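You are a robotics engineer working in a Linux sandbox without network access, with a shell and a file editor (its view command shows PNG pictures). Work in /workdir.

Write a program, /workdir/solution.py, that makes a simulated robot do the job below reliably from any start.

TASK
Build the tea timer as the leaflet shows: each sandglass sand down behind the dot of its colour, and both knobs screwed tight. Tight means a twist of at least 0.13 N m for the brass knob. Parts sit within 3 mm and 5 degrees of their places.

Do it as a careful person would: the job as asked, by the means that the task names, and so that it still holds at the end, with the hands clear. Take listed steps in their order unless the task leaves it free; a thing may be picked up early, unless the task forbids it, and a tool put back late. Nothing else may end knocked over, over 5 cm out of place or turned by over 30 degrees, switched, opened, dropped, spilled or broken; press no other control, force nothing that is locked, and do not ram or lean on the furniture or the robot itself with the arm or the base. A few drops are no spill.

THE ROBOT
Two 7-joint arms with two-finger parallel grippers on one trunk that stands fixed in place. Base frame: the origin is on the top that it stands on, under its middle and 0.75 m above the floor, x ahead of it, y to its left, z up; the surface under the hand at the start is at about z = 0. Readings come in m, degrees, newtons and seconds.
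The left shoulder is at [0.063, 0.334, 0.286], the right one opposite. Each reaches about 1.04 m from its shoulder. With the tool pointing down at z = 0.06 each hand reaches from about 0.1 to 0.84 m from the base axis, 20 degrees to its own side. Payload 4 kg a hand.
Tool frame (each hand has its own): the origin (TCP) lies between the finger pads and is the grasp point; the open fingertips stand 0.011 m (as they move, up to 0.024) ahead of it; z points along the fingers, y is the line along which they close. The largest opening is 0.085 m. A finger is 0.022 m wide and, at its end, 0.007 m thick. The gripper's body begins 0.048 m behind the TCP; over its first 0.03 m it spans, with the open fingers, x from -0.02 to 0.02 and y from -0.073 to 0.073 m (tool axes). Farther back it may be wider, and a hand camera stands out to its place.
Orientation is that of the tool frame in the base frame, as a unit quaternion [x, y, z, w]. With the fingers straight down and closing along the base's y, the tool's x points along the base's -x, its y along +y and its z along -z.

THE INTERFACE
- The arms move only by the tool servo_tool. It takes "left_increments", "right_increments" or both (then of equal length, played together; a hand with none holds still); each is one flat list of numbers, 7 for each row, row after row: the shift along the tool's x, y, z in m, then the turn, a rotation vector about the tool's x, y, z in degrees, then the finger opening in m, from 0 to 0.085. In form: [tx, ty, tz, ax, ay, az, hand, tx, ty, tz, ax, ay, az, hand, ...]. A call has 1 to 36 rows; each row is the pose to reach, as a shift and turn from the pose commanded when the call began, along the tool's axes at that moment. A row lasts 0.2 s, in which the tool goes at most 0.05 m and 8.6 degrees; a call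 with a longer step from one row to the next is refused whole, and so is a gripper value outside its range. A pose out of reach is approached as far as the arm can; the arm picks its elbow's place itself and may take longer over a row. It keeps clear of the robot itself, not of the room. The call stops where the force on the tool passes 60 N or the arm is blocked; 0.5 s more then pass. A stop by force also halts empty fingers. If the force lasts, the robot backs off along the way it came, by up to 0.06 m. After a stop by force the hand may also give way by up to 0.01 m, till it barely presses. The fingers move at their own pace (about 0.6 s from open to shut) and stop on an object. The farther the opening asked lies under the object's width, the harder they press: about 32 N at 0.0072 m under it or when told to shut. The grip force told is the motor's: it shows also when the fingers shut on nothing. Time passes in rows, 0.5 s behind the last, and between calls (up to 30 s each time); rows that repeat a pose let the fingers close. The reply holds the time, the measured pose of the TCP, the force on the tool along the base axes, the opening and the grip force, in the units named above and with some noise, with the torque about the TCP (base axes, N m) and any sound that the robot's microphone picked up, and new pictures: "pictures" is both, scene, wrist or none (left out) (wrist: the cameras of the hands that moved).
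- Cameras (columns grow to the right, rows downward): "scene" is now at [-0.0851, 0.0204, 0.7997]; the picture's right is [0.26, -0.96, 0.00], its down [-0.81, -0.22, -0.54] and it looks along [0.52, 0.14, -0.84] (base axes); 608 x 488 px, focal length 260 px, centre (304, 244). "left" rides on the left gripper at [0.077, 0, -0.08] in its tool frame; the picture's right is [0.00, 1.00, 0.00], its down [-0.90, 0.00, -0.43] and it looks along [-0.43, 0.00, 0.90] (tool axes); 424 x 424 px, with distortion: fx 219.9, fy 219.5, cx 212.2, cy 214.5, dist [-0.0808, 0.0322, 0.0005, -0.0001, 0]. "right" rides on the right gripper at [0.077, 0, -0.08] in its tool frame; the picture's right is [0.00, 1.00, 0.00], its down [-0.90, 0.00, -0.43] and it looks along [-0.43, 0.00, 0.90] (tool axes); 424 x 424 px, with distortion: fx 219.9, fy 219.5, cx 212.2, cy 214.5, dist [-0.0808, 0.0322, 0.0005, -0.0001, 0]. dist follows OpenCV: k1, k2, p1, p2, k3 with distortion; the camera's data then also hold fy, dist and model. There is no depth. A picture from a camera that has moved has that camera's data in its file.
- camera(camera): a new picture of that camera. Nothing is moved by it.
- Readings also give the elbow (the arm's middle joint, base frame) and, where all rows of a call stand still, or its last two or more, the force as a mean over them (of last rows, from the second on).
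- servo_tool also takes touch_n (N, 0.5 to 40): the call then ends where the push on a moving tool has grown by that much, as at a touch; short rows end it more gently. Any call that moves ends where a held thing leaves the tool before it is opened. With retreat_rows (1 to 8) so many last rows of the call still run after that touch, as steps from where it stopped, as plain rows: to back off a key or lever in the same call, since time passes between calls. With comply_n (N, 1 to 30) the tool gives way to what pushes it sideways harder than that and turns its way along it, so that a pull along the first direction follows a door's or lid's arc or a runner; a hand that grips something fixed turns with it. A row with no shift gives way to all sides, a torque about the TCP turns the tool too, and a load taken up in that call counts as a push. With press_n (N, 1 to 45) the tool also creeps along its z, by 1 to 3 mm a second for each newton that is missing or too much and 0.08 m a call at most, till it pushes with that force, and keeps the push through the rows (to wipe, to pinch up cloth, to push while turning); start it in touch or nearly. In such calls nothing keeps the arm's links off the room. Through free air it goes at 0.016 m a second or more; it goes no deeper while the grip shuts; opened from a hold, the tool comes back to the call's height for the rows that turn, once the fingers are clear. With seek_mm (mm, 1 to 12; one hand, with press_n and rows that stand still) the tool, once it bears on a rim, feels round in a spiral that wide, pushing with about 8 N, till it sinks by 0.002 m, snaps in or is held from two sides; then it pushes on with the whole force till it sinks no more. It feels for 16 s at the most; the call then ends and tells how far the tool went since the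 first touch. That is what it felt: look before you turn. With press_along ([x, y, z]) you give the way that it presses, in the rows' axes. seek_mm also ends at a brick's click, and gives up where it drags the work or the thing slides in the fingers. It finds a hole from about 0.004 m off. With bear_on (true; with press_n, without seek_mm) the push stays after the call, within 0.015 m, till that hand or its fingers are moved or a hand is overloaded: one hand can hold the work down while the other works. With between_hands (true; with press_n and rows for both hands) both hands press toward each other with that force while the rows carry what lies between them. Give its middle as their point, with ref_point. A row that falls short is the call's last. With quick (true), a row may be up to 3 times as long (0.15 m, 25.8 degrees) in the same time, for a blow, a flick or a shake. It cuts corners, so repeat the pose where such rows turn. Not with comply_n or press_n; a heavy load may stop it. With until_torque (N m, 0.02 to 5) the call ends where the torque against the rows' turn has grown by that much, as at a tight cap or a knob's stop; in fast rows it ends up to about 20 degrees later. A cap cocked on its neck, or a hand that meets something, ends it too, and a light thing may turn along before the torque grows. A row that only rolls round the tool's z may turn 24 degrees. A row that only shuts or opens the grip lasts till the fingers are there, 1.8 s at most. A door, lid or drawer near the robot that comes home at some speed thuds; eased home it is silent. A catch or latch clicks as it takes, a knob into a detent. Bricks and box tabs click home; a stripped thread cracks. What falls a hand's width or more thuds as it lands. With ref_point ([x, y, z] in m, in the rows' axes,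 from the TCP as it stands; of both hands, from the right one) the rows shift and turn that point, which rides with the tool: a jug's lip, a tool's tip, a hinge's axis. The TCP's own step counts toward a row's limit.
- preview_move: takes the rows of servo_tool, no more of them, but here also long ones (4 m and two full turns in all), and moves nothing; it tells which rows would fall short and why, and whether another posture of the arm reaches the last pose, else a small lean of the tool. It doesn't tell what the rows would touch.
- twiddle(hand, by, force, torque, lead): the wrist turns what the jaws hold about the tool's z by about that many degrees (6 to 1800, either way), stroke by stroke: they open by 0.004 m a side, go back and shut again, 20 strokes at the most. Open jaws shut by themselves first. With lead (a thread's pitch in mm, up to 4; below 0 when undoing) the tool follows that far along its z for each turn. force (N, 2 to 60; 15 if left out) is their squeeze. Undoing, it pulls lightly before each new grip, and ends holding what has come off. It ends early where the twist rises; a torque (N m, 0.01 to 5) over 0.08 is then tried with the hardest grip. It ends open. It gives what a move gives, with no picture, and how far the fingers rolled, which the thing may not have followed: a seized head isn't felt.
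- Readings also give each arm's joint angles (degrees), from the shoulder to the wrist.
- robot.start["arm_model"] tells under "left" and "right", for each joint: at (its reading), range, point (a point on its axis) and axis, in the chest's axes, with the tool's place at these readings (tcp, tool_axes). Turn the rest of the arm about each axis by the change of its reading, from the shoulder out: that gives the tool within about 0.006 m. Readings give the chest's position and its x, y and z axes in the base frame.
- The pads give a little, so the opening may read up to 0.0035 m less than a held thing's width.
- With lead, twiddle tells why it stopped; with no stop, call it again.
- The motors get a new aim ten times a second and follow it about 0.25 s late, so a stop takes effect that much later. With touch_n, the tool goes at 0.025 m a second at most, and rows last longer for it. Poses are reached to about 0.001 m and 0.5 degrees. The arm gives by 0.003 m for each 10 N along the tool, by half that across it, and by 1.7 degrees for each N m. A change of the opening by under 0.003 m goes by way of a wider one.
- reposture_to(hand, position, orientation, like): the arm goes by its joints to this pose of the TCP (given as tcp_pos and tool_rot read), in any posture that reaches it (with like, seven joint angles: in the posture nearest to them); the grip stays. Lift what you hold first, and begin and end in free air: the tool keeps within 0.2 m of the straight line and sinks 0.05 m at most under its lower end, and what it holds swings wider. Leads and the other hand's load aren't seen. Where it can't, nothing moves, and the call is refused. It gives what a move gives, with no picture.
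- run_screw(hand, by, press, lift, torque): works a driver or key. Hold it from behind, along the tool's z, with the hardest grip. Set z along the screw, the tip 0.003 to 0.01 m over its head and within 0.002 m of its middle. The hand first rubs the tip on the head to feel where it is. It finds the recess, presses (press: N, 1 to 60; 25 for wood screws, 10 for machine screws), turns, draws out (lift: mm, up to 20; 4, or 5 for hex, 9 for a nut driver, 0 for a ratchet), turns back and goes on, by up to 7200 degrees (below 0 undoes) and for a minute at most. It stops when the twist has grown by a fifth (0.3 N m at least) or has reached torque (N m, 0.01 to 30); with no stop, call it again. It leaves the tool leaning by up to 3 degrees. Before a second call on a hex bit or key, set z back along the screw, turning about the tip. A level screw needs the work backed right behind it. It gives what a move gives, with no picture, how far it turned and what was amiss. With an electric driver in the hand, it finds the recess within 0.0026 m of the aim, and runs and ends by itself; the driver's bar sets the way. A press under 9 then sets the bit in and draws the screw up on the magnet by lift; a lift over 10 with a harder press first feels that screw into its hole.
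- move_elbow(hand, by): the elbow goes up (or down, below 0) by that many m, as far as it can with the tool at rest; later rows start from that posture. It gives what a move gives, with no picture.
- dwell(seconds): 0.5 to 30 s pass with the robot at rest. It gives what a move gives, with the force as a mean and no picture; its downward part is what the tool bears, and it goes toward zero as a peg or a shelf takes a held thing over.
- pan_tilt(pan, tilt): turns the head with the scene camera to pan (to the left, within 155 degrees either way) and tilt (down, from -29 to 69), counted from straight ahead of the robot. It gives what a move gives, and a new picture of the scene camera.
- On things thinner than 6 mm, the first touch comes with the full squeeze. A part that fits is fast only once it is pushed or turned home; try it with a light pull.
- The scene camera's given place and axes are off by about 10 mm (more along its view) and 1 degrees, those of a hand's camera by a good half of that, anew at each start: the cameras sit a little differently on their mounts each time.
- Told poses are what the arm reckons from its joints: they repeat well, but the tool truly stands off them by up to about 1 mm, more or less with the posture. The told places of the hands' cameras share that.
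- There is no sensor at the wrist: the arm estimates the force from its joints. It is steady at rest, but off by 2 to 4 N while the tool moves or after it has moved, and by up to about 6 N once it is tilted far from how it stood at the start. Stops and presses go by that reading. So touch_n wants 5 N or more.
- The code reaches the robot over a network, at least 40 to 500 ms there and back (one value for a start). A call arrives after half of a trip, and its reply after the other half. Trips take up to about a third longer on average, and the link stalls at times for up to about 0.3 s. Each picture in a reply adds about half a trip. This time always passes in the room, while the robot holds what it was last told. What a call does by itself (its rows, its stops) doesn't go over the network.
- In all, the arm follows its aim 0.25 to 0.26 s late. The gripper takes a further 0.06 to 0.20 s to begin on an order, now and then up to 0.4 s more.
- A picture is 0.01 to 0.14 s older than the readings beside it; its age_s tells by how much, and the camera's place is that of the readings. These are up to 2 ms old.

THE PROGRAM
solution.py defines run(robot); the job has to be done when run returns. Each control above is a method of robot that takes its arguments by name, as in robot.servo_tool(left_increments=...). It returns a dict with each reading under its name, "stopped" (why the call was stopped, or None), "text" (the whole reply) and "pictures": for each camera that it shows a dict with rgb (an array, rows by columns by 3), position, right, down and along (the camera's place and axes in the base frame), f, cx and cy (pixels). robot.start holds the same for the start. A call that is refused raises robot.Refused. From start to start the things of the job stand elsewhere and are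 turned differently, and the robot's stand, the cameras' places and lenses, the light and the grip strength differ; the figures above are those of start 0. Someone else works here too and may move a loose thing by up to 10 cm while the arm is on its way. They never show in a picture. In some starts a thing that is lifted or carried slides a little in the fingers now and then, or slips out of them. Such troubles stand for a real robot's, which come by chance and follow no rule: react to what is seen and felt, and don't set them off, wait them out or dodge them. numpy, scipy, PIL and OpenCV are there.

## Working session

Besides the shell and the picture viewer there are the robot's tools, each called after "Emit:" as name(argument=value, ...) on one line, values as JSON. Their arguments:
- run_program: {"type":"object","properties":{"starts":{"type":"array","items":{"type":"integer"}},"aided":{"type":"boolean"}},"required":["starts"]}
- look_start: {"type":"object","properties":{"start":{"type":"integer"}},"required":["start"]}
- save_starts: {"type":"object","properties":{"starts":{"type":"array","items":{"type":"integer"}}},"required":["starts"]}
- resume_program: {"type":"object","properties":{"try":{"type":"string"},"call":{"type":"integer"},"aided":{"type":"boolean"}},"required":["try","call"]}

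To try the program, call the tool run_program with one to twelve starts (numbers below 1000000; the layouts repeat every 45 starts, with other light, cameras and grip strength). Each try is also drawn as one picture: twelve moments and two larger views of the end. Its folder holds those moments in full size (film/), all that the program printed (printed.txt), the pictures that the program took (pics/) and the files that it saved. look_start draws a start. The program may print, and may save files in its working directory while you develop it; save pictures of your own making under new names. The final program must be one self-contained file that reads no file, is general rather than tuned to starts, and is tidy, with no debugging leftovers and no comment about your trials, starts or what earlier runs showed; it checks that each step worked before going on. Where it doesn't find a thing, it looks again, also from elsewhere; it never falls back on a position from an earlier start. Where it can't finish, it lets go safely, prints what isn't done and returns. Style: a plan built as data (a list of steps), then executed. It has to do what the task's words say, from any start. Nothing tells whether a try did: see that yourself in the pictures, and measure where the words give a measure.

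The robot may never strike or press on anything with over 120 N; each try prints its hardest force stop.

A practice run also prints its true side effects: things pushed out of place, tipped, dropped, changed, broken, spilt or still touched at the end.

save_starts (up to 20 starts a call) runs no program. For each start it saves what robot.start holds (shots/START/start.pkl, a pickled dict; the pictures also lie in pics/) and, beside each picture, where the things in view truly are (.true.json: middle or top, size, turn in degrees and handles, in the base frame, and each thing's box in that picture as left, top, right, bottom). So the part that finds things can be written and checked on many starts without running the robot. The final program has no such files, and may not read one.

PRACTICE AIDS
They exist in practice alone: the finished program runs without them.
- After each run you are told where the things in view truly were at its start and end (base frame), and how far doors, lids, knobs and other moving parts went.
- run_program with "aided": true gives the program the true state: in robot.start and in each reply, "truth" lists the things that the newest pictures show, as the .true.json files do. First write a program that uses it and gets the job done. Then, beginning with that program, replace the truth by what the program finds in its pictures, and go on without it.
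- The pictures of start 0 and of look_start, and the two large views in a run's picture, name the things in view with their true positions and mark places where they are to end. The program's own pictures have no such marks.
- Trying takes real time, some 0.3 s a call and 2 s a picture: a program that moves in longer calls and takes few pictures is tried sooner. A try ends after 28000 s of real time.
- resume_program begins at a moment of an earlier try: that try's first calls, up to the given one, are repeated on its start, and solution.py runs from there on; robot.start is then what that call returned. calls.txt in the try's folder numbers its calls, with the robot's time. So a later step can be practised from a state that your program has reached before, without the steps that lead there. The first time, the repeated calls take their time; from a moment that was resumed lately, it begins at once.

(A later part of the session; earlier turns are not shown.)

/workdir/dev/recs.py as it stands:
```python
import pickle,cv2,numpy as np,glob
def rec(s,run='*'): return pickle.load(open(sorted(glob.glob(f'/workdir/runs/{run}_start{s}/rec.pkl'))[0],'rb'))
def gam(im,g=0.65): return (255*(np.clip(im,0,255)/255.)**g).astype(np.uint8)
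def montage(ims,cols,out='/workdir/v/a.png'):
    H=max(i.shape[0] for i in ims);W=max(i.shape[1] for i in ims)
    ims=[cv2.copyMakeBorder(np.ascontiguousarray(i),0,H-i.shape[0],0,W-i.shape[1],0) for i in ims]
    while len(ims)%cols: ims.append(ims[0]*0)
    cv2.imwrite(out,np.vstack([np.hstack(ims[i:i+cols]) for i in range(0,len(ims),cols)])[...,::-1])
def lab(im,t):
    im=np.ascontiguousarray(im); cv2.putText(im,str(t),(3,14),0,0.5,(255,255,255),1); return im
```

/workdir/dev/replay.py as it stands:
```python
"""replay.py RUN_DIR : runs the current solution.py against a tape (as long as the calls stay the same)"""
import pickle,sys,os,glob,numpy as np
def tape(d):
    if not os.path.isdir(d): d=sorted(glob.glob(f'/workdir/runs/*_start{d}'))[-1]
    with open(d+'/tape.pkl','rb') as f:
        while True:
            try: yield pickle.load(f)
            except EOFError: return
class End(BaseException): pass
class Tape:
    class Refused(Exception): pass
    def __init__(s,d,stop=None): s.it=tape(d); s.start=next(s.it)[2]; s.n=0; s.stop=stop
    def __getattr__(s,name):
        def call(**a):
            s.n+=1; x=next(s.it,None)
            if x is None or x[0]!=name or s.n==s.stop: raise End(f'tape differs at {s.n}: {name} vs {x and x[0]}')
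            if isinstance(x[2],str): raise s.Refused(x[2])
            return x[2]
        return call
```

```bash
cd /workdir && sed -n 261,489p src/70_job.py; cat src/80_plan.py
```

```text
        return best

    def hand_over(self, seat):
        """Passes the part to the other hand, which takes it the way its seat needs."""
        rig, (giver, kind, pose) = self.rig, self.held
        taker, (give, take) = other(giver), self.meeting(seat)
        rig.park(taker)
        rig.travel(giver, give.joints)
        rig.grip(taker, kind.width + 0.012)
        rig.travel(taker, take.ends[0])
        self.check_grip()
        self.measure([self.bench.snap(taker)])
        self.close_on(taker, kind, self.held_pose() @ np.linalg.inv(give.pose @ pose) @ take.pose, 0.004)
        in_hand = np.linalg.inv(rig.pose(taker)) @ self.held_pose()
        self.let_go()
        self.bench.unused.remove(kind)
        self.hold(taker, kind, between_pads(in_hand))
        self.check_grip()

    def put_aside(self):
        """Sets a part that is still in the fingers down by the foot, if possible handy, or where it came from."""
        if not self.held:
            return
        rig, bench, (hand, kind, pose) = self.rig, self.bench, self.held
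        rests = [np.eye(4)] + ([] if kind is PLATE else leanings([90], 45))
        spots = np.array([[bench.foot @ shift((x, y, 0)) for y in np.linspace(-0.1, 0.1, 5)] for x in (-0.085, 0.085)])
        goals = spots[:, :, None] @ np.array([raised(rest, -lowest(kind, rest)) @ turn(Z, 90) for rest in rests])
        free = distance(carry(goals, core(kind)), rig.stand + bench.solids()[1:]).min(-1) > 0.025
        before, behind = goals[0][free[0]], goals[1][free[1]]
        handy = [place for place in before
                 if place[2, 2] > 0.9 and self.choose(Sighting(kind, place, 0.0), self.seat).direct]
        ways = (self.way_down(hand, kind, pose, raised(np.array(places), 0.006), LIFT * Z)
                for places in (handy, before, behind, [self.origin]) if len(places))
        way = next((way for way in ways if np.isfinite(way.cost)), None)
        if not way:
            raise NoWay(f"there is no place to put the {kind.name} down")
        rig.park(other(hand))
        rig.travel(hand, way.ends[0])
        self.check_grip()
        rig.slide(hand, raised(way.pose, 0.015))
        rig.slide(hand, raised(way.pose, -0.012), 0.0015, touch_n=6)
        self.check_grip()
        bench.loose.append(Sighting(kind, self.held_pose(), 0.0))
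        self.let_go()

    def fetch(self, seat):
        """Gets a part into a hand that can bring it to its seat."""
        part, views = self.bench.locate(seat.kind, self.last_place)
        pick = self.choose(part, seat)
        if not pick.hand:
            if part.pose[2, 3] < 0.035:
                self.push_free(part, seat)
            raise Trouble(f"no hand could take the {part.kind.name} as it was")
        self.pick(part, views, pick)
        if not pick.direct:
            self.hand_over(seat)

    # ---- placing

    def bring(self, seat):
        """Carries the held part over its seat, and has the other hand's camera watch from the side."""
        rig, bench, (hand, kind, pose) = self.rig, self.bench, self.held
        rig.park(other(hand))
        way = self.way_to_seat(hand, pose, seat)
        if not np.isfinite(way.cost):
            raise NoWay(f"the {kind.name} cannot be brought to its seat as it is held")
        rig.travel(hand, way.ends[0])
        self.check_grip()
        watched = UNDER_PLATE if kind is PLATE else lowest(kind, shift(Z * seat.entry)) + 0.01
        target = bench.seat_pose(seat._replace(height=watched))[:3, 3]
        arm, closing = rig.arms[hand], way.pose[:3, 1]
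        reserved = arm.solids(way.joints, kind.width) + arm.solids(way.ends[1], kind.width)
        self.correction = None
        for reach in (0.21, 0.35):
            if rig.face(other(hand), target, reach, (45, 58, 70), lambda rays: 3 - 3 * abs(rays @ closing), reserved):
                break

    def gauge(self, seat):
        """Measures the held part against the timer, as the holding arm reckons both. Gives the other hand's view."""
        bench, (hand, kind, _) = self.bench, self.held
        watch, own = bench.snap(other(hand)), bench.snap(hand)
        correction, watch.sway = (np.eye(4), ADRIFT) if self.correction is None else (self.correction, ANCHORED)
        watch.told, screens = correction @ watch.told, [placed(kind, self.held_pose())]
        if bench.shows_foot([watch, own], screens):
            if not bench.track_foot([watch, own], screens):
                raise FootMoved("the foot is no longer where it was seen")
            self.correction = bench.anchor(watch, bench.seat_pose(seat)[:3, 3], screens) @ correction
        own.sway, own.fringe = MM, 2.0
        self.measure([watch, own])
        return watch

    def aim(self, seat, height):
        """The tool's pose that holds the part straight over its seat, its middle at this height."""
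        goal = self.bench.seat_pose(seat._replace(height=height))
        spin_now = np.degrees(rotation_vector(np.linalg.inv(goal) @ self.held_pose()))[2]
        if self.held.kind is PLATE:
            spin_now = 180 * np.round(spin_now / 180)
        return goal @ turn(Z, spin_now) @ np.linalg.inv(self.held.pose)

    def align(self, seat):
        """Brings the part over its entry, till a fresh look has next to nothing to correct."""
        for _ in range(4):
            self.rig.slide(self.held.hand, self.aim(seat, seat.entry + 0.007), 0.008)
            self.check_grip()
            before = self.aim(seat, seat.entry)
            view = self.gauge(seat)
            if length(self.aim(seat, seat.entry)[:3, 3] - before[:3, 3]) < 0.0015:
                break
        return view

    def lower(self, seat):
        """Lowers the part till it touches, slowly where it enters and where it comes to sit."""
        for height, stride in ((seat.entry - 0.004, 0.001), (seat.height + 0.004, 0.003), (seat.height - 0.006, 0.001)):
            if height < self.height() and self.rig.slide(self.held.hand, self.aim(seat, height), stride, touch_n=6):
                break
        self.check_grip()

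    def press(self, **options):
        """Presses the part down gently, and tells whether that made it sink."""
        hand, before = self.held.hand, self.height()
        self.rig.hold_still(hand, 6, press_n=8, press_along=(-self.rig.pose(hand)[2, :3]).tolist(), **options)
        self.rig.call("dwell", seconds=0.5)
        self.check_grip()
        return self.height() < before - 0.002

    def sink(self, seat, seek):
        """Works the part down for as long as it sinks. Where it sticks, it may feel round within `seek` mm."""
        for _ in range(5):
            self.lower(seat)
            if self.height() < seat.height + 0.002 or not (self.press() or seek and self.press(seek_mm=seek)):
                return

    def lift_off(self):
        hand, kind, _ = self.held
        self.rig.slide(hand, raised(self.rig.pose(hand), OVERHEAD - lowest(kind, self.held_pose())), 0.005)

    def insert(self, seat):
        hand, kind, _ = self.held
        self.bring(seat)
        self.gauge(seat)
        self.rig.slide(hand, self.aim(seat, self.height()), 0.005)
        for seek in (0, 2, 3, 4):
            if self.height() > seat.entry - 0.004:
                view = self.align(seat)
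                if kind.sign(kind, self.held_pose(), view, []) < -0.5:
                    self.hold(hand, kind, self.held.pose @ turn(X, 180))
                    break
            self.sink(seat, seek)
            self.gauge(seat)
            off = self.held_pose()[:3, 3] - self.bench.seat_pose(seat)[:3, 3]
            if length(off[:2]) > 0.004 and self.height() < seat.entry - 0.004:
                break
            if off[2] < 0.0022:
                return
        self.lift_off()
        raise Trouble(f"the {kind.name} does not go in as it is held")

    def build(self, seat):
        self.put_aside()
        self.seat = seat
        self.fetch(seat)
        try:
            self.insert(seat)
        except FootMoved:
            self.lift_off()
            self.bench.find_foot(other(self.held.hand))
            self.insert(seat)
        self.let_go()
        self.bench.unused.remove(seat.kind)
        self.bench.built[seat[:2]] = seat
        self.bench.verify([seat], [self.bench.snap(hand) for hand in HANDS])

    def check_row(self, _):
        """Looks whether the sandglasses and pillars still stand, for as long as no plate holds them."""
        bench, row = self.bench, list(self.bench.built.values())
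        if row and all(seat.kind is not PLATE for seat in row):
            bench.verify(row, bench.inspect(bench.foot[:3, 3] + row[0].height * Z, 0.22))

    # ---- screwing

    def tighten(self, seat):
        rig, bench = self.rig, self.bench
        grasp, opening = raised(cheapest(*KNOB.grasps).pose, 0.0015), KNOB.width + 0.012
        tools = spun(KNOB, [bench.seat_pose(seat)]) @ grasp
        hand, way = rig.either_hand(tools, [backed(tools, HOVER), tools @ turn(Z, 170)], hand_balls(opening))
        if not np.isfinite(way.cost):
            raise NoWay("no hand can turn the knob")
        on_foot = np.linalg.inv(bench.foot) @ way.pose
        rig.park(other(hand))
        rig.grip(hand, opening)
        for _ in range(4):
            rig.travel(hand, way.ends[0])
            if not bench.track_foot([bench.snap(hand)]):
                bench.find_foot(hand)
                raise FootMoved("the foot is no longer where it was seen")
            tool = bench.foot @ on_foot
            rig.slide(hand, backed(tool, NEAR))
            rig.slide(hand, tool, 0.003, touch_n=7)
            stopped = rig.call("twiddle", hand=hand, by=1260, force=15, torque=TIGHT, lead=PITCH / MM)
            rig.opening[hand] = rig.state[hand + "_opening"]
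            rig.slide(hand, backed(rig.pose(hand), HOVER))
            if stopped:
                break
        if "torque asked for" not in str(stopped):
            raise Trouble(f"the knob does not come tight: {stopped}")
        if not bench.seated(seat, bench.inspect(bench.seat_pose(seat)[:3, 3], 0.2)):
            raise Trouble("the knob is not down on the plate")
        bench.built[seat[:2]] = seat

    # ---- leaving off

    def recover(self):
        """After trouble: empties the hands, draws the arms back and looks whether the row has suffered."""
        for action in (self.settle, self.finish, self.check_row):
            with contextlib.suppress(Trouble):
                action(None)

    def settle(self, _):
        """Lets a falling part come to rest, and notes whether one has left the fingers."""
        self.rig.call("dwell", seconds=1)
        if self.held:
            self.check_grip()

    def finish(self, _):
        self.put_aside()
        for hand in HANDS:
            self.rig.park(hand)


# ---------------------------------------------------------------- the plan

# Steps of one stage may come in any order; a stage begins only when the one before it is done.
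Step = namedtuple("Step", "stage what action seat")
RODS = ("left rod", "right rod")
TRIES = 8

PLAN = [
    Step(1, "find the foot and the parts", Job.survey, None),
    *[Step(2, f"stand the {colour} sandglass behind its dot", Job.build, Seat(GLASSES[colour], colour, 0.072, 0.0665))
      for colour in GLASS_COLOURS],
    *[Step(3, f"slip a pillar over the {rod}", Job.build, Seat(PILLAR, rod, 0.1735, 0.0665)) for rod in RODS],
    Step(4, "see that the row still stands", Job.check_row, None),
    Step(5, "lay the top plate on", Job.build, Seat(PLATE, "middle", 0.1365, 0.1145)),
    *[Step(6, f"set a knob on the {rod}", Job.build, Seat(KNOB, rod, 0.1405, 0.135)) for rod in RODS],
    *[Step(7, f"screw the knob on the {rod} tight", Job.tighten, Seat(KNOB, rod, 0.135, 0.129)) for rod in RODS],
    Step(8, "take the hands away", Job.finish, None),
]


def run(robot):
    """Works through the plan. A step that is hemmed in or keeps failing lets the others of its stage go first."""
    job, done, tries = Job(robot, PLAN), [], Counter()
    while pending := [step for step in PLAN if step not in done]:
        stage = [step for step in pending if step.stage == pending[0].stage]
        step = min(stage, key=lambda step: (tries[step] // 2, job.hemmed_in(step.seat)))
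        try:
            step.action(job, step.seat)
            done.append(step)
        except Trouble as trouble:
            tries[step] += 1
            print(f"Try {tries[step]} to {step.what}: {trouble}.")
            job.recover()
            done = [step for step in done if not step.seat or step.seat[:2] in job.bench.built]
            if tries[step] == TRIES or isinstance(trouble, Missing):
                with contextlib.suppress(Trouble):
                    job.finish(None)
                left = [step.what for step in PLAN if step not in done and (step.seat or tries[step])]
                print(f"Not done: {'; '.join(left)}.")
                return
    print("The tea timer is built.")
```

```bash
cd /workdir && sed -n 395,670p runs/026_start2041/calls.txt | cut -c1-110 | awk '{printf "%s | ", $0; if (NR%3==0) print ""}' | head -100; ls runs/026_start2041/film
```

```text
395 805.8 s servo_tool | 396 807.1 s servo_tool | 397 811.3 s reposture_to | 
398 814.6 s reposture_to | 399 816.3 s reposture_to | 400 817.8 s reposture_to | 
401 819.2 s reposture_to | 402 820.7 s reposture_to | 403 822.4 s dwell | 
404 828.7 s reposture_to | 405 829.9 s servo_tool | 406 834.0 s servo_tool | 
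407 835.6 s servo_tool | 408 837.8 s servo_tool | 409 839.4 s reposture_to | 
410 841.8 s reposture_to | 411 844.1 s reposture_to | 412 847.2 s reposture_to | 
413 849.2 s reposture_to | 414 850.6 s reposture_to | 415 850.7 s camera | 
416 854.3 s reposture_to | 417 855.9 s reposture_to | 418 856.0 s camera | 
419 859.8 s reposture_to | 420 860.9 s reposture_to | 421 861.0 s camera | 
422 864.9 s reposture_to | 423 872.5 s reposture_to | 424 874.3 s servo_tool | 
425 877.5 s reposture_to | 426 879.8 s reposture_to | 427 881.5 s reposture_to | 
428 882.9 s servo_tool | 429 883.0 s camera | 430 883.9 s servo_tool | 
431 887.4 s servo_tool | 432 889.8 s servo_tool | 433 891.6 s servo_tool | 
434 892.8 s servo_tool | 435 896.3 s reposture_to | 436 899.7 s reposture_to | 
437 901.6 s reposture_to | 438 903.0 s reposture_to | 439 904.5 s reposture_to | 
440 905.9 s reposture_to | 441 907.6 s dwell | 442 913.9 s reposture_to | 
443 915.1 s servo_tool | 444 919.5 s servo_tool | 445 921.1 s servo_tool | 
446 923.3 s servo_tool | 447 924.9 s reposture_to | 448 927.4 s reposture_to | 
449 929.9 s reposture_to | 450 937.0 s reposture_to | 451 938.4 s reposture_to | 
452 938.5 s camera | 453 940.3 s reposture_to | 454 943.7 s reposture_to | 
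455 943.8 s camera | 456 949.2 s reposture_to | 457 950.8 s reposture_to | 
458 950.9 s camera | 459 955.6 s reposture_to | 460 958.7 s reposture_to | 
461 960.3 s servo_tool | 462 962.9 s reposture_to | 463 965.4 s reposture_to | 
464 967.0 s reposture_to | 465 968.4 s servo_tool | 466 968.5 s camera | 
467 969.4 s servo_tool | 468 972.8 s servo_tool | 469 974.8 s servo_tool | 
470 976.6 s servo_tool | 471 977.8 s servo_tool | 472 981.3 s reposture_to | 
473 984.6 s reposture_to | 474 986.5 s reposture_to | 475 988.0 s reposture_to | 
476 989.4 s reposture_to | 477 990.9 s reposture_to | 478 992.5 s dwell | 
479 998.7 s reposture_to | 480 1000.1 s servo_tool | 481 1004.0 s servo_tool | 
482 1005.8 s servo_tool | 483 1008.0 s servo_tool | 484 1009.6 s reposture_to | 
485 1012.1 s reposture_to | 486 1014.4 s reposture_to | 487 1017.3 s reposture_to | 
488 1019.3 s reposture_to | 489 1020.7 s reposture_to | 490 1020.8 s camera | 
491 1024.4 s reposture_to | 492 1026.7 s reposture_to | 493 1026.8 s camera | 
494 1033.2 s reposture_to | 495 1033.3 s camera | 496 1039.5 s reposture_to | 
497 1043.2 s reposture_to | 498 1044.8 s servo_tool | 499 1047.3 s reposture_to | 
500 1049.7 s reposture_to | 501 1051.2 s reposture_to | 502 1052.5 s servo_tool | 
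503 1052.6 s camera | 504 1053.5 s servo_tool | 505 1056.9 s servo_tool | 
506 1058.7 s servo_tool | 507 1060.5 s servo_tool | 508 1061.7 s servo_tool | 
509 1065.3 s reposture_to | 510 1068.5 s reposture_to | 511 1070.3 s reposture_to | 
512 1071.8 s reposture_to | 513 1073.2 s reposture_to | 514 1074.7 s reposture_to | 
515 1076.3 s dwell | 516 1083.0 s reposture_to | 517 1084.2 s servo_tool | 
518 1088.0 s servo_tool | 519 1089.6 s servo_tool | 520 1091.8 s servo_tool | 
521 1093.4 s reposture_to | 522 1095.9 s reposture_to | 523 1098.1 s reposture_to | 
524 1104.8 s reposture_to | 525 1106.0 s reposture_to | 526 1106.1 s camera | 
527 1107.7 s reposture_to | 528 1109.9 s reposture_to | 529 1110.0 s camera | 
530 1114.7 s reposture_to | 531 1116.3 s reposture_to | 532 1116.3 s camera | 
533 1119.2 s reposture_to | 534 1121.9 s reposture_to | 535 1124.6 s reposture_to | 
536 1126.2 s servo_tool | 537 1128.6 s reposture_to | 538 1131.7 s reposture_to | 
539 1133.3 s reposture_to | 540 1135.5 s servo_tool | 541 1135.6 s camera | 
542 1136.5 s servo_tool | 543 1139.9 s servo_tool | 544 1141.7 s servo_tool | 
545 1143.3 s servo_tool | 546 1144.5 s servo_tool | 547 1148.1 s reposture_to | 
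548 1151.3 s reposture_to | 549 1153.3 s reposture_to | 550 1154.8 s reposture_to | 
551 1156.2 s reposture_to | 552 1158.0 s dwell | 553 1164.3 s reposture_to | 
554 1165.5 s servo_tool | 555 1169.4 s servo_tool | 556 1171.0 s servo_tool | 
557 1173.2 s servo_tool | 558 1174.8 s reposture_to | 559 1177.3 s reposture_to | 
560 1179.6 s reposture_to | 561 1182.5 s reposture_to | 562 1184.3 s reposture_to | 
563 1185.5 s reposture_to | 564 1185.5 s camera | 565 1188.4 s reposture_to | 
566 1193.3 s reposture_to | 567 1193.4 s camera | 568 1196.2 s reposture_to | 
569 1196.3 s camera | 570 1203.4 s reposture_to | 571 1207.9 s reposture_to | 
572 1209.5 s servo_tool | 573 1212.1 s reposture_to | 574 1214.5 s reposture_to | 
575 1216.0 s reposture_to | 576 1217.4 s servo_tool | 577 1217.5 s camera | 
578 1218.4 s servo_tool | 579 1221.8 s servo_tool | 580 1223.6 s servo_tool | 
581 1225.5 s servo_tool | 582 1226.6 s servo_tool | 583 1229.5 s reposture_to | 
584 1232.7 s reposture_to | 585 1236.3 s reposture_to | 586 1237.6 s reposture_to | 
587 1239.2 s servo_tool | 588 1243.5 s reposture_to | 589 1243.6 s camera | 
590 1245.1 s servo_tool | 591 1248.5 s servo_tool | 592 1250.3 s servo_tool | 
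593 1251.9 s servo_tool | 594 1254.1 s servo_tool | 595 1256.7 s reposture_to | 
596 1259.2 s reposture_to | 597 1264.0 s reposture_to | 598 1271.1 s reposture_to | 
599 1271.2 s camera | 600 1271.3 s camera | 601 1273.0 s servo_tool | 
602 1274.1 s servo_tool | 603 1274.2 s camera | 604 1274.3 s camera | 
605 1278.2 s servo_tool | 606 1279.5 s servo_tool | 607 1281.3 s servo_tool | 
608 1282.4 s dwell | 609 1282.5 s camera | 610 1282.7 s camera | 
611 1285.6 s servo_tool | 612 1287.8 s servo_tool | 613 1287.9 s camera | 
614 1288.1 s camera | 615 1296.0 s reposture_to | 616 1297.7 s servo_tool | 
617 1300.2 s reposture_to | 618 1300.3 s camera | 619 1301.4 s servo_tool | 
620 1304.8 s servo_tool | 621 1369.4 s twiddle | 622 1370.8 s servo_tool | 
623 1382.0 s reposture_to | 624 1382.1 s camera | 625 1383.2 s servo_tool | 
626 1386.6 s servo_tool | 627 1451.2 s twiddle | 628 1452.6 s servo_tool | 
629 1463.8 s reposture_to | 630 1463.9 s camera | 631 1465.0 s servo_tool | 
632 1468.4 s servo_tool | 633 1496.2 s twiddle | 634 1497.3 s servo_tool | 
635 1501.1 s reposture_to | 636 1503.8 s reposture_to | 637 1503.9 s camera | 
638 1507.2 s reposture_to | 639 1507.2 s camera | 640 1512.8 s reposture_to | 
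641 1512.9 s camera | 642 1515.8 s servo_tool | 643 1518.8 s reposture_to | 
644 1518.9 s camera | 645 1520.2 s servo_tool | 646 1523.6 s servo_tool | 
647 1588.2 s twiddle | 648 1589.6 s servo_tool | 649 1599.1 s reposture_to | 
650 1602.8 s reposture_to | 651 1602.9 s camera | 652 1604.1 s servo_tool | 
653 1607.5 s servo_tool | 654 1671.8 s twiddle | 655 1673.2 s servo_tool | 
656 1682.6 s reposture_to | 657 1686.4 s reposture_to | 658 1686.5 s camera | 
659 1687.8 s servo_tool | 660 1691.2 s servo_tool | 661 1708.8 s twiddle | 
662 1710.0 s servo_tool | 663 1714.0 s reposture_to | 664 1716.7 s reposture_to | 
665 1716.8 s camera | 666 1720.0 s reposture_to | 667 1720.1 s camera | 
668 1725.8 s reposture_to | 669 1725.8 s camera | 670 1730.5 s reposture_to | 
00_0s.png
01_47s.png
02_107s.png
03_167s.png
04_270s.png
05_381s.png
06_588s.png
07_806s.png
08_999s.png
09_1169s.png
10_1451s.png
11_1731s.png
```

View /workdir/runs/026_start2041/film.png

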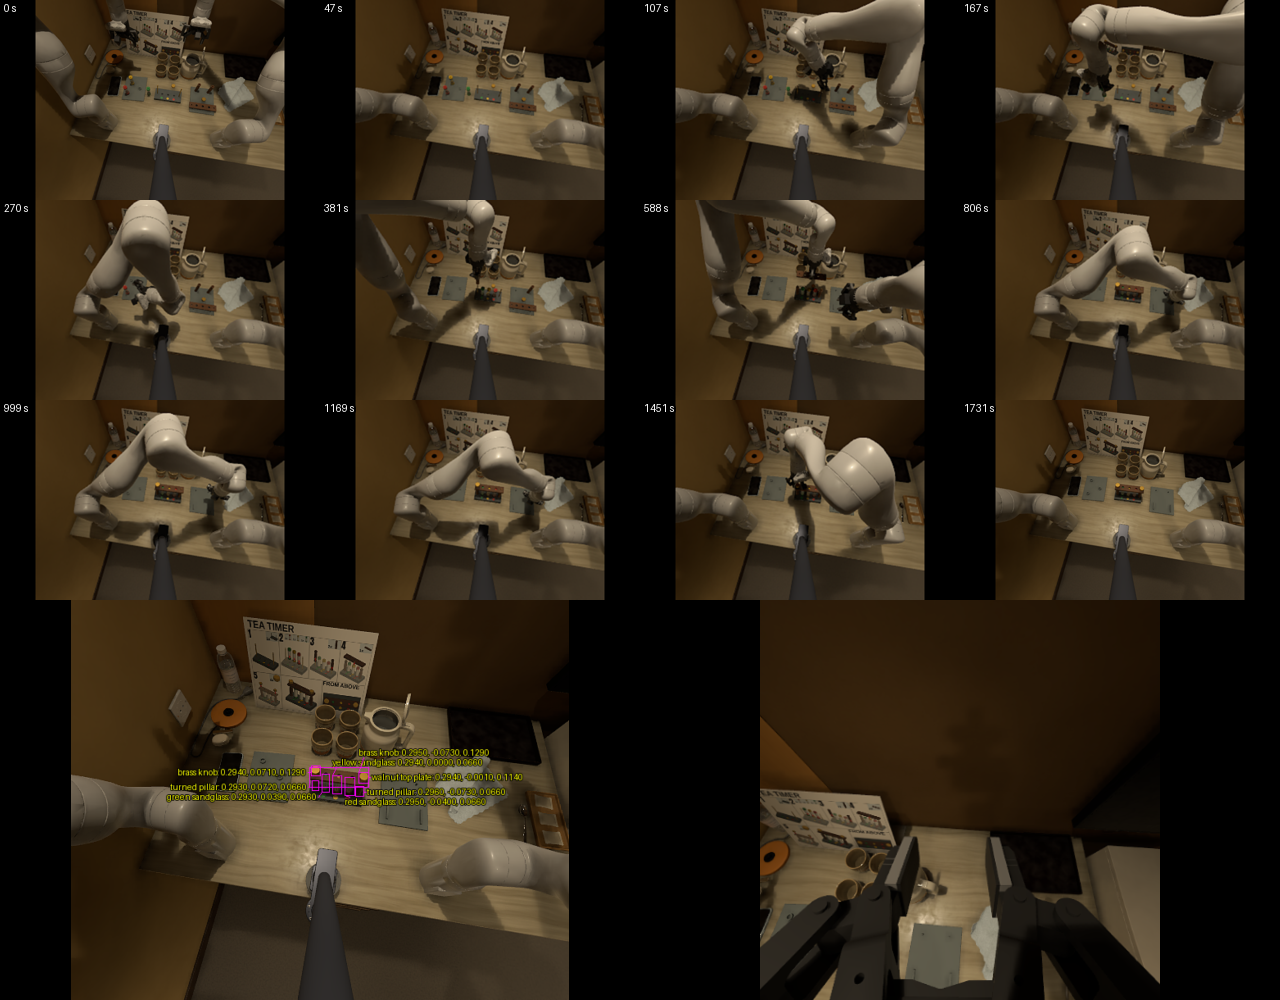

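View /workdir/runs/026_start2039/film.png

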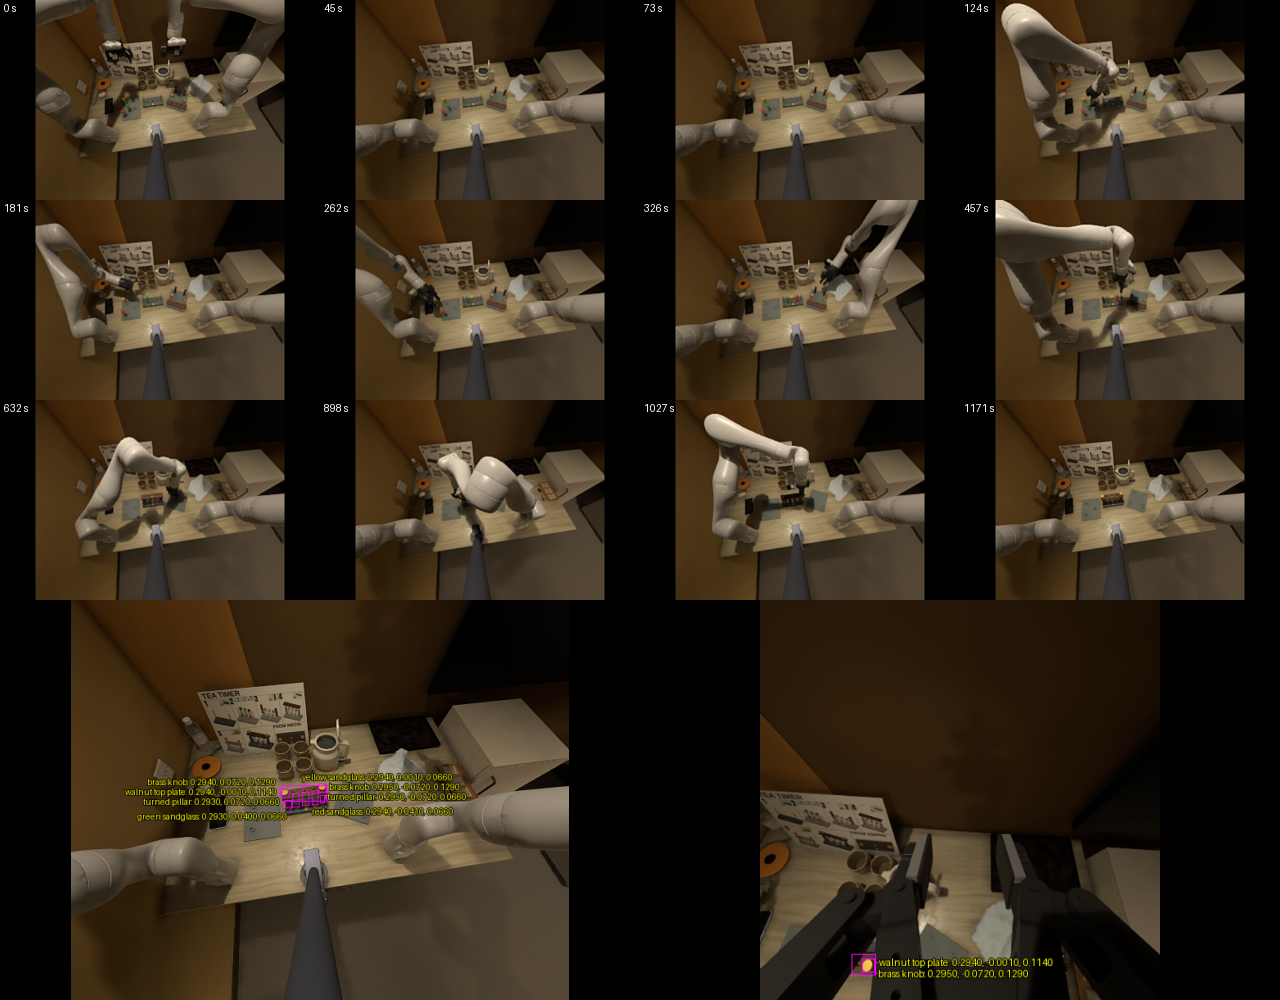

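```bash
cd /workdir && cat dev/x_log.py; cat build.py; ls dev/x_*; cat dev/restore.py | head -70
```

```text
import pickle,time,traceback,functools
np.set_printoptions(precision=1,suppress=True,linewidth=250)
_run=run
_TN={'pillar':'turned pillar','top plate':'walnut top plate'}
class _Abort(BaseException): pass
class _Rec:
    def __init__(s,r,save=True):
        s.r=r; s.Refused=r.Refused; s.start=r.start; s.n=0; s.truth={}; s.t=0; s.pics=0; s.raises=0; s.seen={}; s.handled=set(); s.lastheld=0
        s.f=open('tape.pkl','wb') if save else None; s.g=open('snaps.pkl','wb') if save else None; s.log=open('log.txt','w'); s.dump(('start',{},dict(r.start)))
    def dump(s,x):
        if s.f: pickle.dump(x,s.f); s.f.flush()
    def say(s,*a): print(f'[{s.n} t{s.t:.0f}]',*a,file=s.log,flush=True)
    def __getattr__(s,name):
        def call(**a):
            s.n+=1
            if s.t>_LIMIT[0] or s.raises>_LIMIT[1]: raise _Abort()
            try: rep=getattr(s.r,name)(**a)
            except s.Refused as e: s.dump((name,a,str(e))); s.say('REFUSED',name,e); raise
            s.dump((name,a,dict(rep))); s.t=rep.get('time_s',s.t)
            if name=='camera':
                s.pics+=1; new={}
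                for t in rep.get('truth') or []: new.setdefault(t['name'],[]).append(t)
                held=s.job.held and _TN.get(s.job.held.kind.name,s.job.held.kind.name)
                for k,v in new.items():
                    for t in v:
                        old=s.seen.setdefault(k,[]); d=min([length(np.array(t['centre'])-u) for u in old],default=0); old.append(np.array(t['centre']))
                        if d>0.008 and k!=held and k not in s.handled and (k not in('turned pillar','brass knob','stoneware cup') or s.pics>25): s.say('MOVED',k,round(d*1000),t['centre'],t.get('tilt'))
                s.handled={held} if held else s.handled if s.job.bench.foot is not None and s.n-s.lastheld<8 else set()
                if held: s.lastheld=s.n
                for k,v in new.items(): s.truth[k]=(v+[t for t in s.truth.get(k,[]) if all(length(np.array(t['centre'])-u['centre'])>0.02 for u in v)])[:2 if k in('turned pillar','brass knob') else 1]
            if rep.get('stopped') and 'changed by as much' not in rep['stopped']: s.say('STOP',name,rep['stopped'][:150])
            for l in rep.get('text','').split('\n'):
                if any(k in l.lower() for k in('sound','thud','heard','click','crack','sank','felt','short')) and 'changed by as much' not in l: s.say('TXT',l[:170])
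            return rep
        return call
    def err(s,kind,pose):
        ts=s.truth.get(_TN.get(kind.name,kind.name))
        if not ts: return ''
        t=min(ts,key=lambda t:length(pose[:3,3]-t['centre']))
        return f"err{(pose[:3,3]-t['centre'])*1000} tilt {angle(pose[:3,2],Z):.0f}/{t['tilt']}"
    def snapshot(s,name,a):
        if not s.g: return
        j=s.job; b=j.bench; r=j.rig; seat=lambda x:(x.kind.name,*x[1:])
        d=dict(n=s.n,name=name,seat=seat(a[0]) if a and isinstance(a[0],Seat) else None,mounts=b.mounts,room=[tuple(x) for x in b.room],unseen=[tuple(x) for x in b.unseen],foot=b.foot,colours=b.colours,unused=[k.name for k in b.unused],
               loose=[seat(x) for x in b.loose],built=[seat(x) for x in b.built.values()],held=j.held and (j.held.hand,j.held.kind.name,j.held.pose),last=j.last_place,origin=j.origin,correction=j.correction,opening=r.opening)
        pickle.dump(d,s.g); s.g.flush()
_LIMIT=[2300,7]
def _hook(cls,name,after,snap=False):
    raw=getattr(cls,name)
    def f(self,*a,**k):
        if snap: R.snapshot(name,a)
        try: r=raw(self,*a,**k)
        except Trouble as e:
            if not getattr(e,'said',0): R.say('RAISE',name,e); e.said=1
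            if name in('build','tighten','survey'): R.raises+=1
            raise
        after(self,r,*a,**k); return r
    setattr(cls,name,f)
def _install():
    global fit,borne_out
    rawfit=fit; rawb=borne_out; R.bs=[]
    def fit(*a,**k):
        r=rawfit(*a,**k); R.last=r; return r
    def borne_out(*a):
        r=rawb(*a); R.bs.append(r); return r
    def bs():
        r='/'.join(f'{b:.2f}' for b in R.bs[:2])+(f' wide {np.reshape(R.bs[2:],(-1,2)).mean(1).max():.2f}' if R.bs[2:] and len(R.bs)%2==0 else ''); R.bs.clear(); return r
    _hook(Job,'__init__',lambda s,*a:setattr(R,'job',s))
    _hook(Bench,'calibrate',lambda s,r,h:R.say('calib',h,s.mounts[h][:3]*1000,np.degrees(s.mounts[h][3:]),s.foot[:3,3]*1000,round(R.last.support,2)))
    _hook(Bench,'review',lambda s,r,v,*a:R.say('review',len(v),' | '.join(f'{x.kind.name} {x.merit:.2f} {R.err(x.kind,x.pose)}' for x in r)),True)
    _hook(Bench,'track_foot',lambda s,r,*a:setattr(R,'foot',f"foot {s.foot[:2,3]*1000} {np.degrees(rotation_vector(s.foot))[2]:.1f} s{R.last.support:.2f}") or r or R.say('  LOST',R.foot),True)
    _hook(Job,'choose',lambda s,r,p,*a:p.merit and R.say('choose',p.kind.name,p.pose[:3,3]*1000,r.hand,round(r.cost,1),*(() if r.hand is None else ('lean',round(angle(r.way.pose[:3,2],-p.pose[:3,2])),'open',round(r.opening*1000)))))
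    _hook(Job,'pick',lambda s,r,*a:R.say('picked',s.held.hand,'open',s.rig.state[s.held.hand+'_opening'],'grip',s.rig.state[s.held.hand+'_grip_force'],'in hand',s.held.pose[:3,3]*1000,np.degrees(s.held.pose[:3,2])),True)
    _hook(Job,'gauge',lambda s,r,seat:R.say('  gauge',R.foot,'part',bs(),s.held.pose[:3,3]*1000,np.degrees(s.held.pose[0,2]).round(1),'off',(s.held_pose()[:3,3]-s.bench.seat_pose(seat)[:3,3])*1000,R.err(seat.kind,s.held_pose())),True)
    st=lambda s:('F',np.array(s.rig.state[s.held.hand+'_ft_force']),'at',s.held_pose()[:3,3]*1000)
    _hook(Job,'lower',lambda s,r,seat:R.say('  lower',bool(s.rig.state['stopped']),round((s.height()-seat.height)*1000,1),*st(s)))
    _hook(Job,'press',lambda s,r,**k:R.say('  PRESS',k,*st(s)))
    _hook(Bench,'seated',lambda s,r,seat,v:R.say('seated',seat.kind.name[:3],r,round(R.last.support,2),(R.last.pose[:3,3]-s.seat_pose(seat)[:3,3])*1000,R.err(seat.kind,R.last.pose),R.foot),True)
    _hook(Job,'hand_over',lambda s,r,*a:R.say('handed over',s.held.hand,bs(),'open',s.rig.state[s.held.hand+'_opening'],s.held.pose[:3,3]*1000,np.degrees(s.held.pose[:3,2])),True)
    _hook(Job,'let_go',lambda s,r,*a:R.say('  let go',s.last_place*1000))
    _hook(Rig,'face',lambda s,r,h,*a,**k:r or R.say('no view',h))
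    _hook(Rig,'call',lambda s,r,c,**a:c=='twiddle' and R.say('twiddle',s.state['fingers rolled'],r,s.pose(a['hand'])[:3,3]*1000,R.foot))
    raws=Rig.slide
    def slide(s,h,goal,*a,**k):
        r=raws(s,h,goal,*a,**k); e=(s.pose(h)[:3,3]-goal[:3,3])*1000
        if not r and length(e)>2: R.say('  slide off',e,s.joints(h))
        return r
    Rig.slide=slide
    for n in('insert','fetch','tighten','check_row','bring','survey','build','put_aside','measure'): _hook(Job,n,lambda *a:None,True)
    _hook(Rig,'route',lambda *a:None); _hook(Job,'way_out',lambda s,r,p,*a:R.say('way out',r[0],round(r[1].cost,1),r[2][:3,3]*1000,'tool',r[1].pose[:3,3]*1000,r[1].pose[:3,2]*100)); _hook(Job,'push_free',lambda s,r,*a:R.say('pushed to',s.last_place*1000))
    PLAN[:]=[s._replace(action=getattr(Job,s.action.__name__)) for s in PLAN]
def run(robot,save=True):
    global R
    R=_Rec(robot,save); _install(); t0=time.time(); c0=time.process_time()
    try: _run(R)
    except _Abort: print('WATCHDOG')
    except Exception: traceback.print_exc(file=R.log); R.log.flush(); print('CRASH',traceback.format_exc()[-300:])
    print(R.n,'calls',R.pics,'pics',round(R.t),'s sim',round(time.time()-t0),'s real',round(time.process_time()-c0),'s cpu')
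#!/usr/bin/env python
"""build.py [extra files...]: concatenates src/*.py (and dev extras) into solution.py"""
import glob,sys,os
os.chdir(os.path.dirname(os.path.abspath(__file__)))
lib=''.join(open(f).read() for f in sorted(glob.glob('src/*.py'))).rstrip()+'\n'
open('dev/lib.py','w').write(lib)
open('solution.py','w').write(lib+''.join('\n\n'+open(f).read() for f in sys.argv[1:]))
print(len(lib.splitlines()),'lines')
dev/x_collect.py
dev/x_drag.py
dev/x_drop.py
dev/x_log.py
dev/x_pinch.py
dev/x_plate.py
dev/x_push.py
dev/x_resume.py
"""restore(dir_or_start, name, n): a Job as it was at the first snapshot `name` with call number >= n, on the tape"""
import pickle,os,glob,sys
import lib
from lib import *
from replay import tape,End
from recs import gam,lab,montage
np.set_printoptions(precision=1,suppress=True,linewidth=220)
BY={k.name:k for k in KINDS}
TN={'pillar':'turned pillar','top plate':'walnut top plate'}
def rdir(d): return d if os.path.isdir(str(d)) else sorted(glob.glob(f'/workdir/runs/*_start{d}'))[-1]
def snaps(d):
    out=[]
    with open(rdir(d)+'/snaps.pkl','rb') as f:
        while True:
            try: out.append(pickle.load(f))
            except EOFError: return out
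_T={}
def full(d):
    d=rdir(d)
    if d not in _T: _T.clear(); _T[d]=list(tape(d))
    return _T[d]
class Play:
    class Refused(Exception): pass
    def __init__(s,T,n): s.T=T; s.n=n; s.start=T[0][2]
    def __getattr__(s,name):
        def call(**a):
            s.n+=1; x=s.T[s.n] if s.n<len(s.T) else None
            if x is None or x[0]!=name: raise End(f'tape differs at {s.n}: {name} vs {x and x[0]}')
            if isinstance(x[2],str): raise s.Refused(x[2])
            return x[2]
        return call
def seat_of(t): return Seat(BY[t[0]],*t[1:])
def apply(job,S):
    b=job.bench
    for h in HANDS: b.mounts[h][:]=S['mounts'][h]
    b.room=[Solid(*x) for x in S['room']]; b.unseen=[Solid(*x) for x in S['unseen']]; b.foot=S['foot']; b.colours=S['colours']
    b.unused=[BY[k] for k in S['unused']]; b.loose=[Sighting(BY[x[0]],*x[1:]) for x in S['loose']]
    b.built={seat_of(x)[:2]:seat_of(x) for x in S['built']}
    job.last_place=S['last']; job.origin=S.get('origin'); job.correction=S.get('correction'); job.rig.opening=dict(S['opening'])
    if S['held']: job.hold(S['held'][0],BY[S['held'][1]],S['held'][2])
def job_at(d,S):
    T=full(d); job=Job(Play(T,S['n']),PLAN); apply(job,S)
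    job.rig.state=next(x[2] for x in T[S['n']::-1] if not isinstance(x[2],str) and x[0]!='camera')
    return job
def restore(d,name,n=0):
    S=next(s for s in snaps(d) if s['name']==name and s['n']>=n)
    return job_at(d,S),(seat_of(S['seat']) if S['seat'] else None)
def truth_at(d,n,kind,near):
    ts=[t for x in full(d)[max(n-1,0):n+1] if not isinstance(x[2],str) for t in x[2].get('truth') or [] if t['name']==TN.get(kind.name,kind.name)]
    return min(ts,key=lambda t:length(near-t['centre'])) if ts else None
def overlay(v,pieces,pose,size=50,sc=4,solids=(),at=None,span=2):
    c=v.project((pose[:3,3] if at is None else at)[None])[0].round().astype(int); o=c-size
    M=np.array([[sc,0,-o[0]*sc+sc/2-.5],[0,sc,-o[1]*sc+sc/2-.5]]); im=gam(cv2.warpAffine(v.rgb,M,(int(2*size*sc),int(2*size*sc)),flags=cv2.INTER_CUBIC),0.55)
    for pts,n,col in outline(v,pieces,pose,solids):
        px=v.project(carry(pose,pts)); e,w=find_edges(v,px,n,col,span)
        for p,q,k in zip(px,e,w):
            cv2.circle(im,tuple((M@np.r_[p,1]).round().astype(int)),1,(0,255,255) if k>0.3 and length(p-q)<1.2 else (255,0,255),-1)
    return im[::-1,::-1]
```

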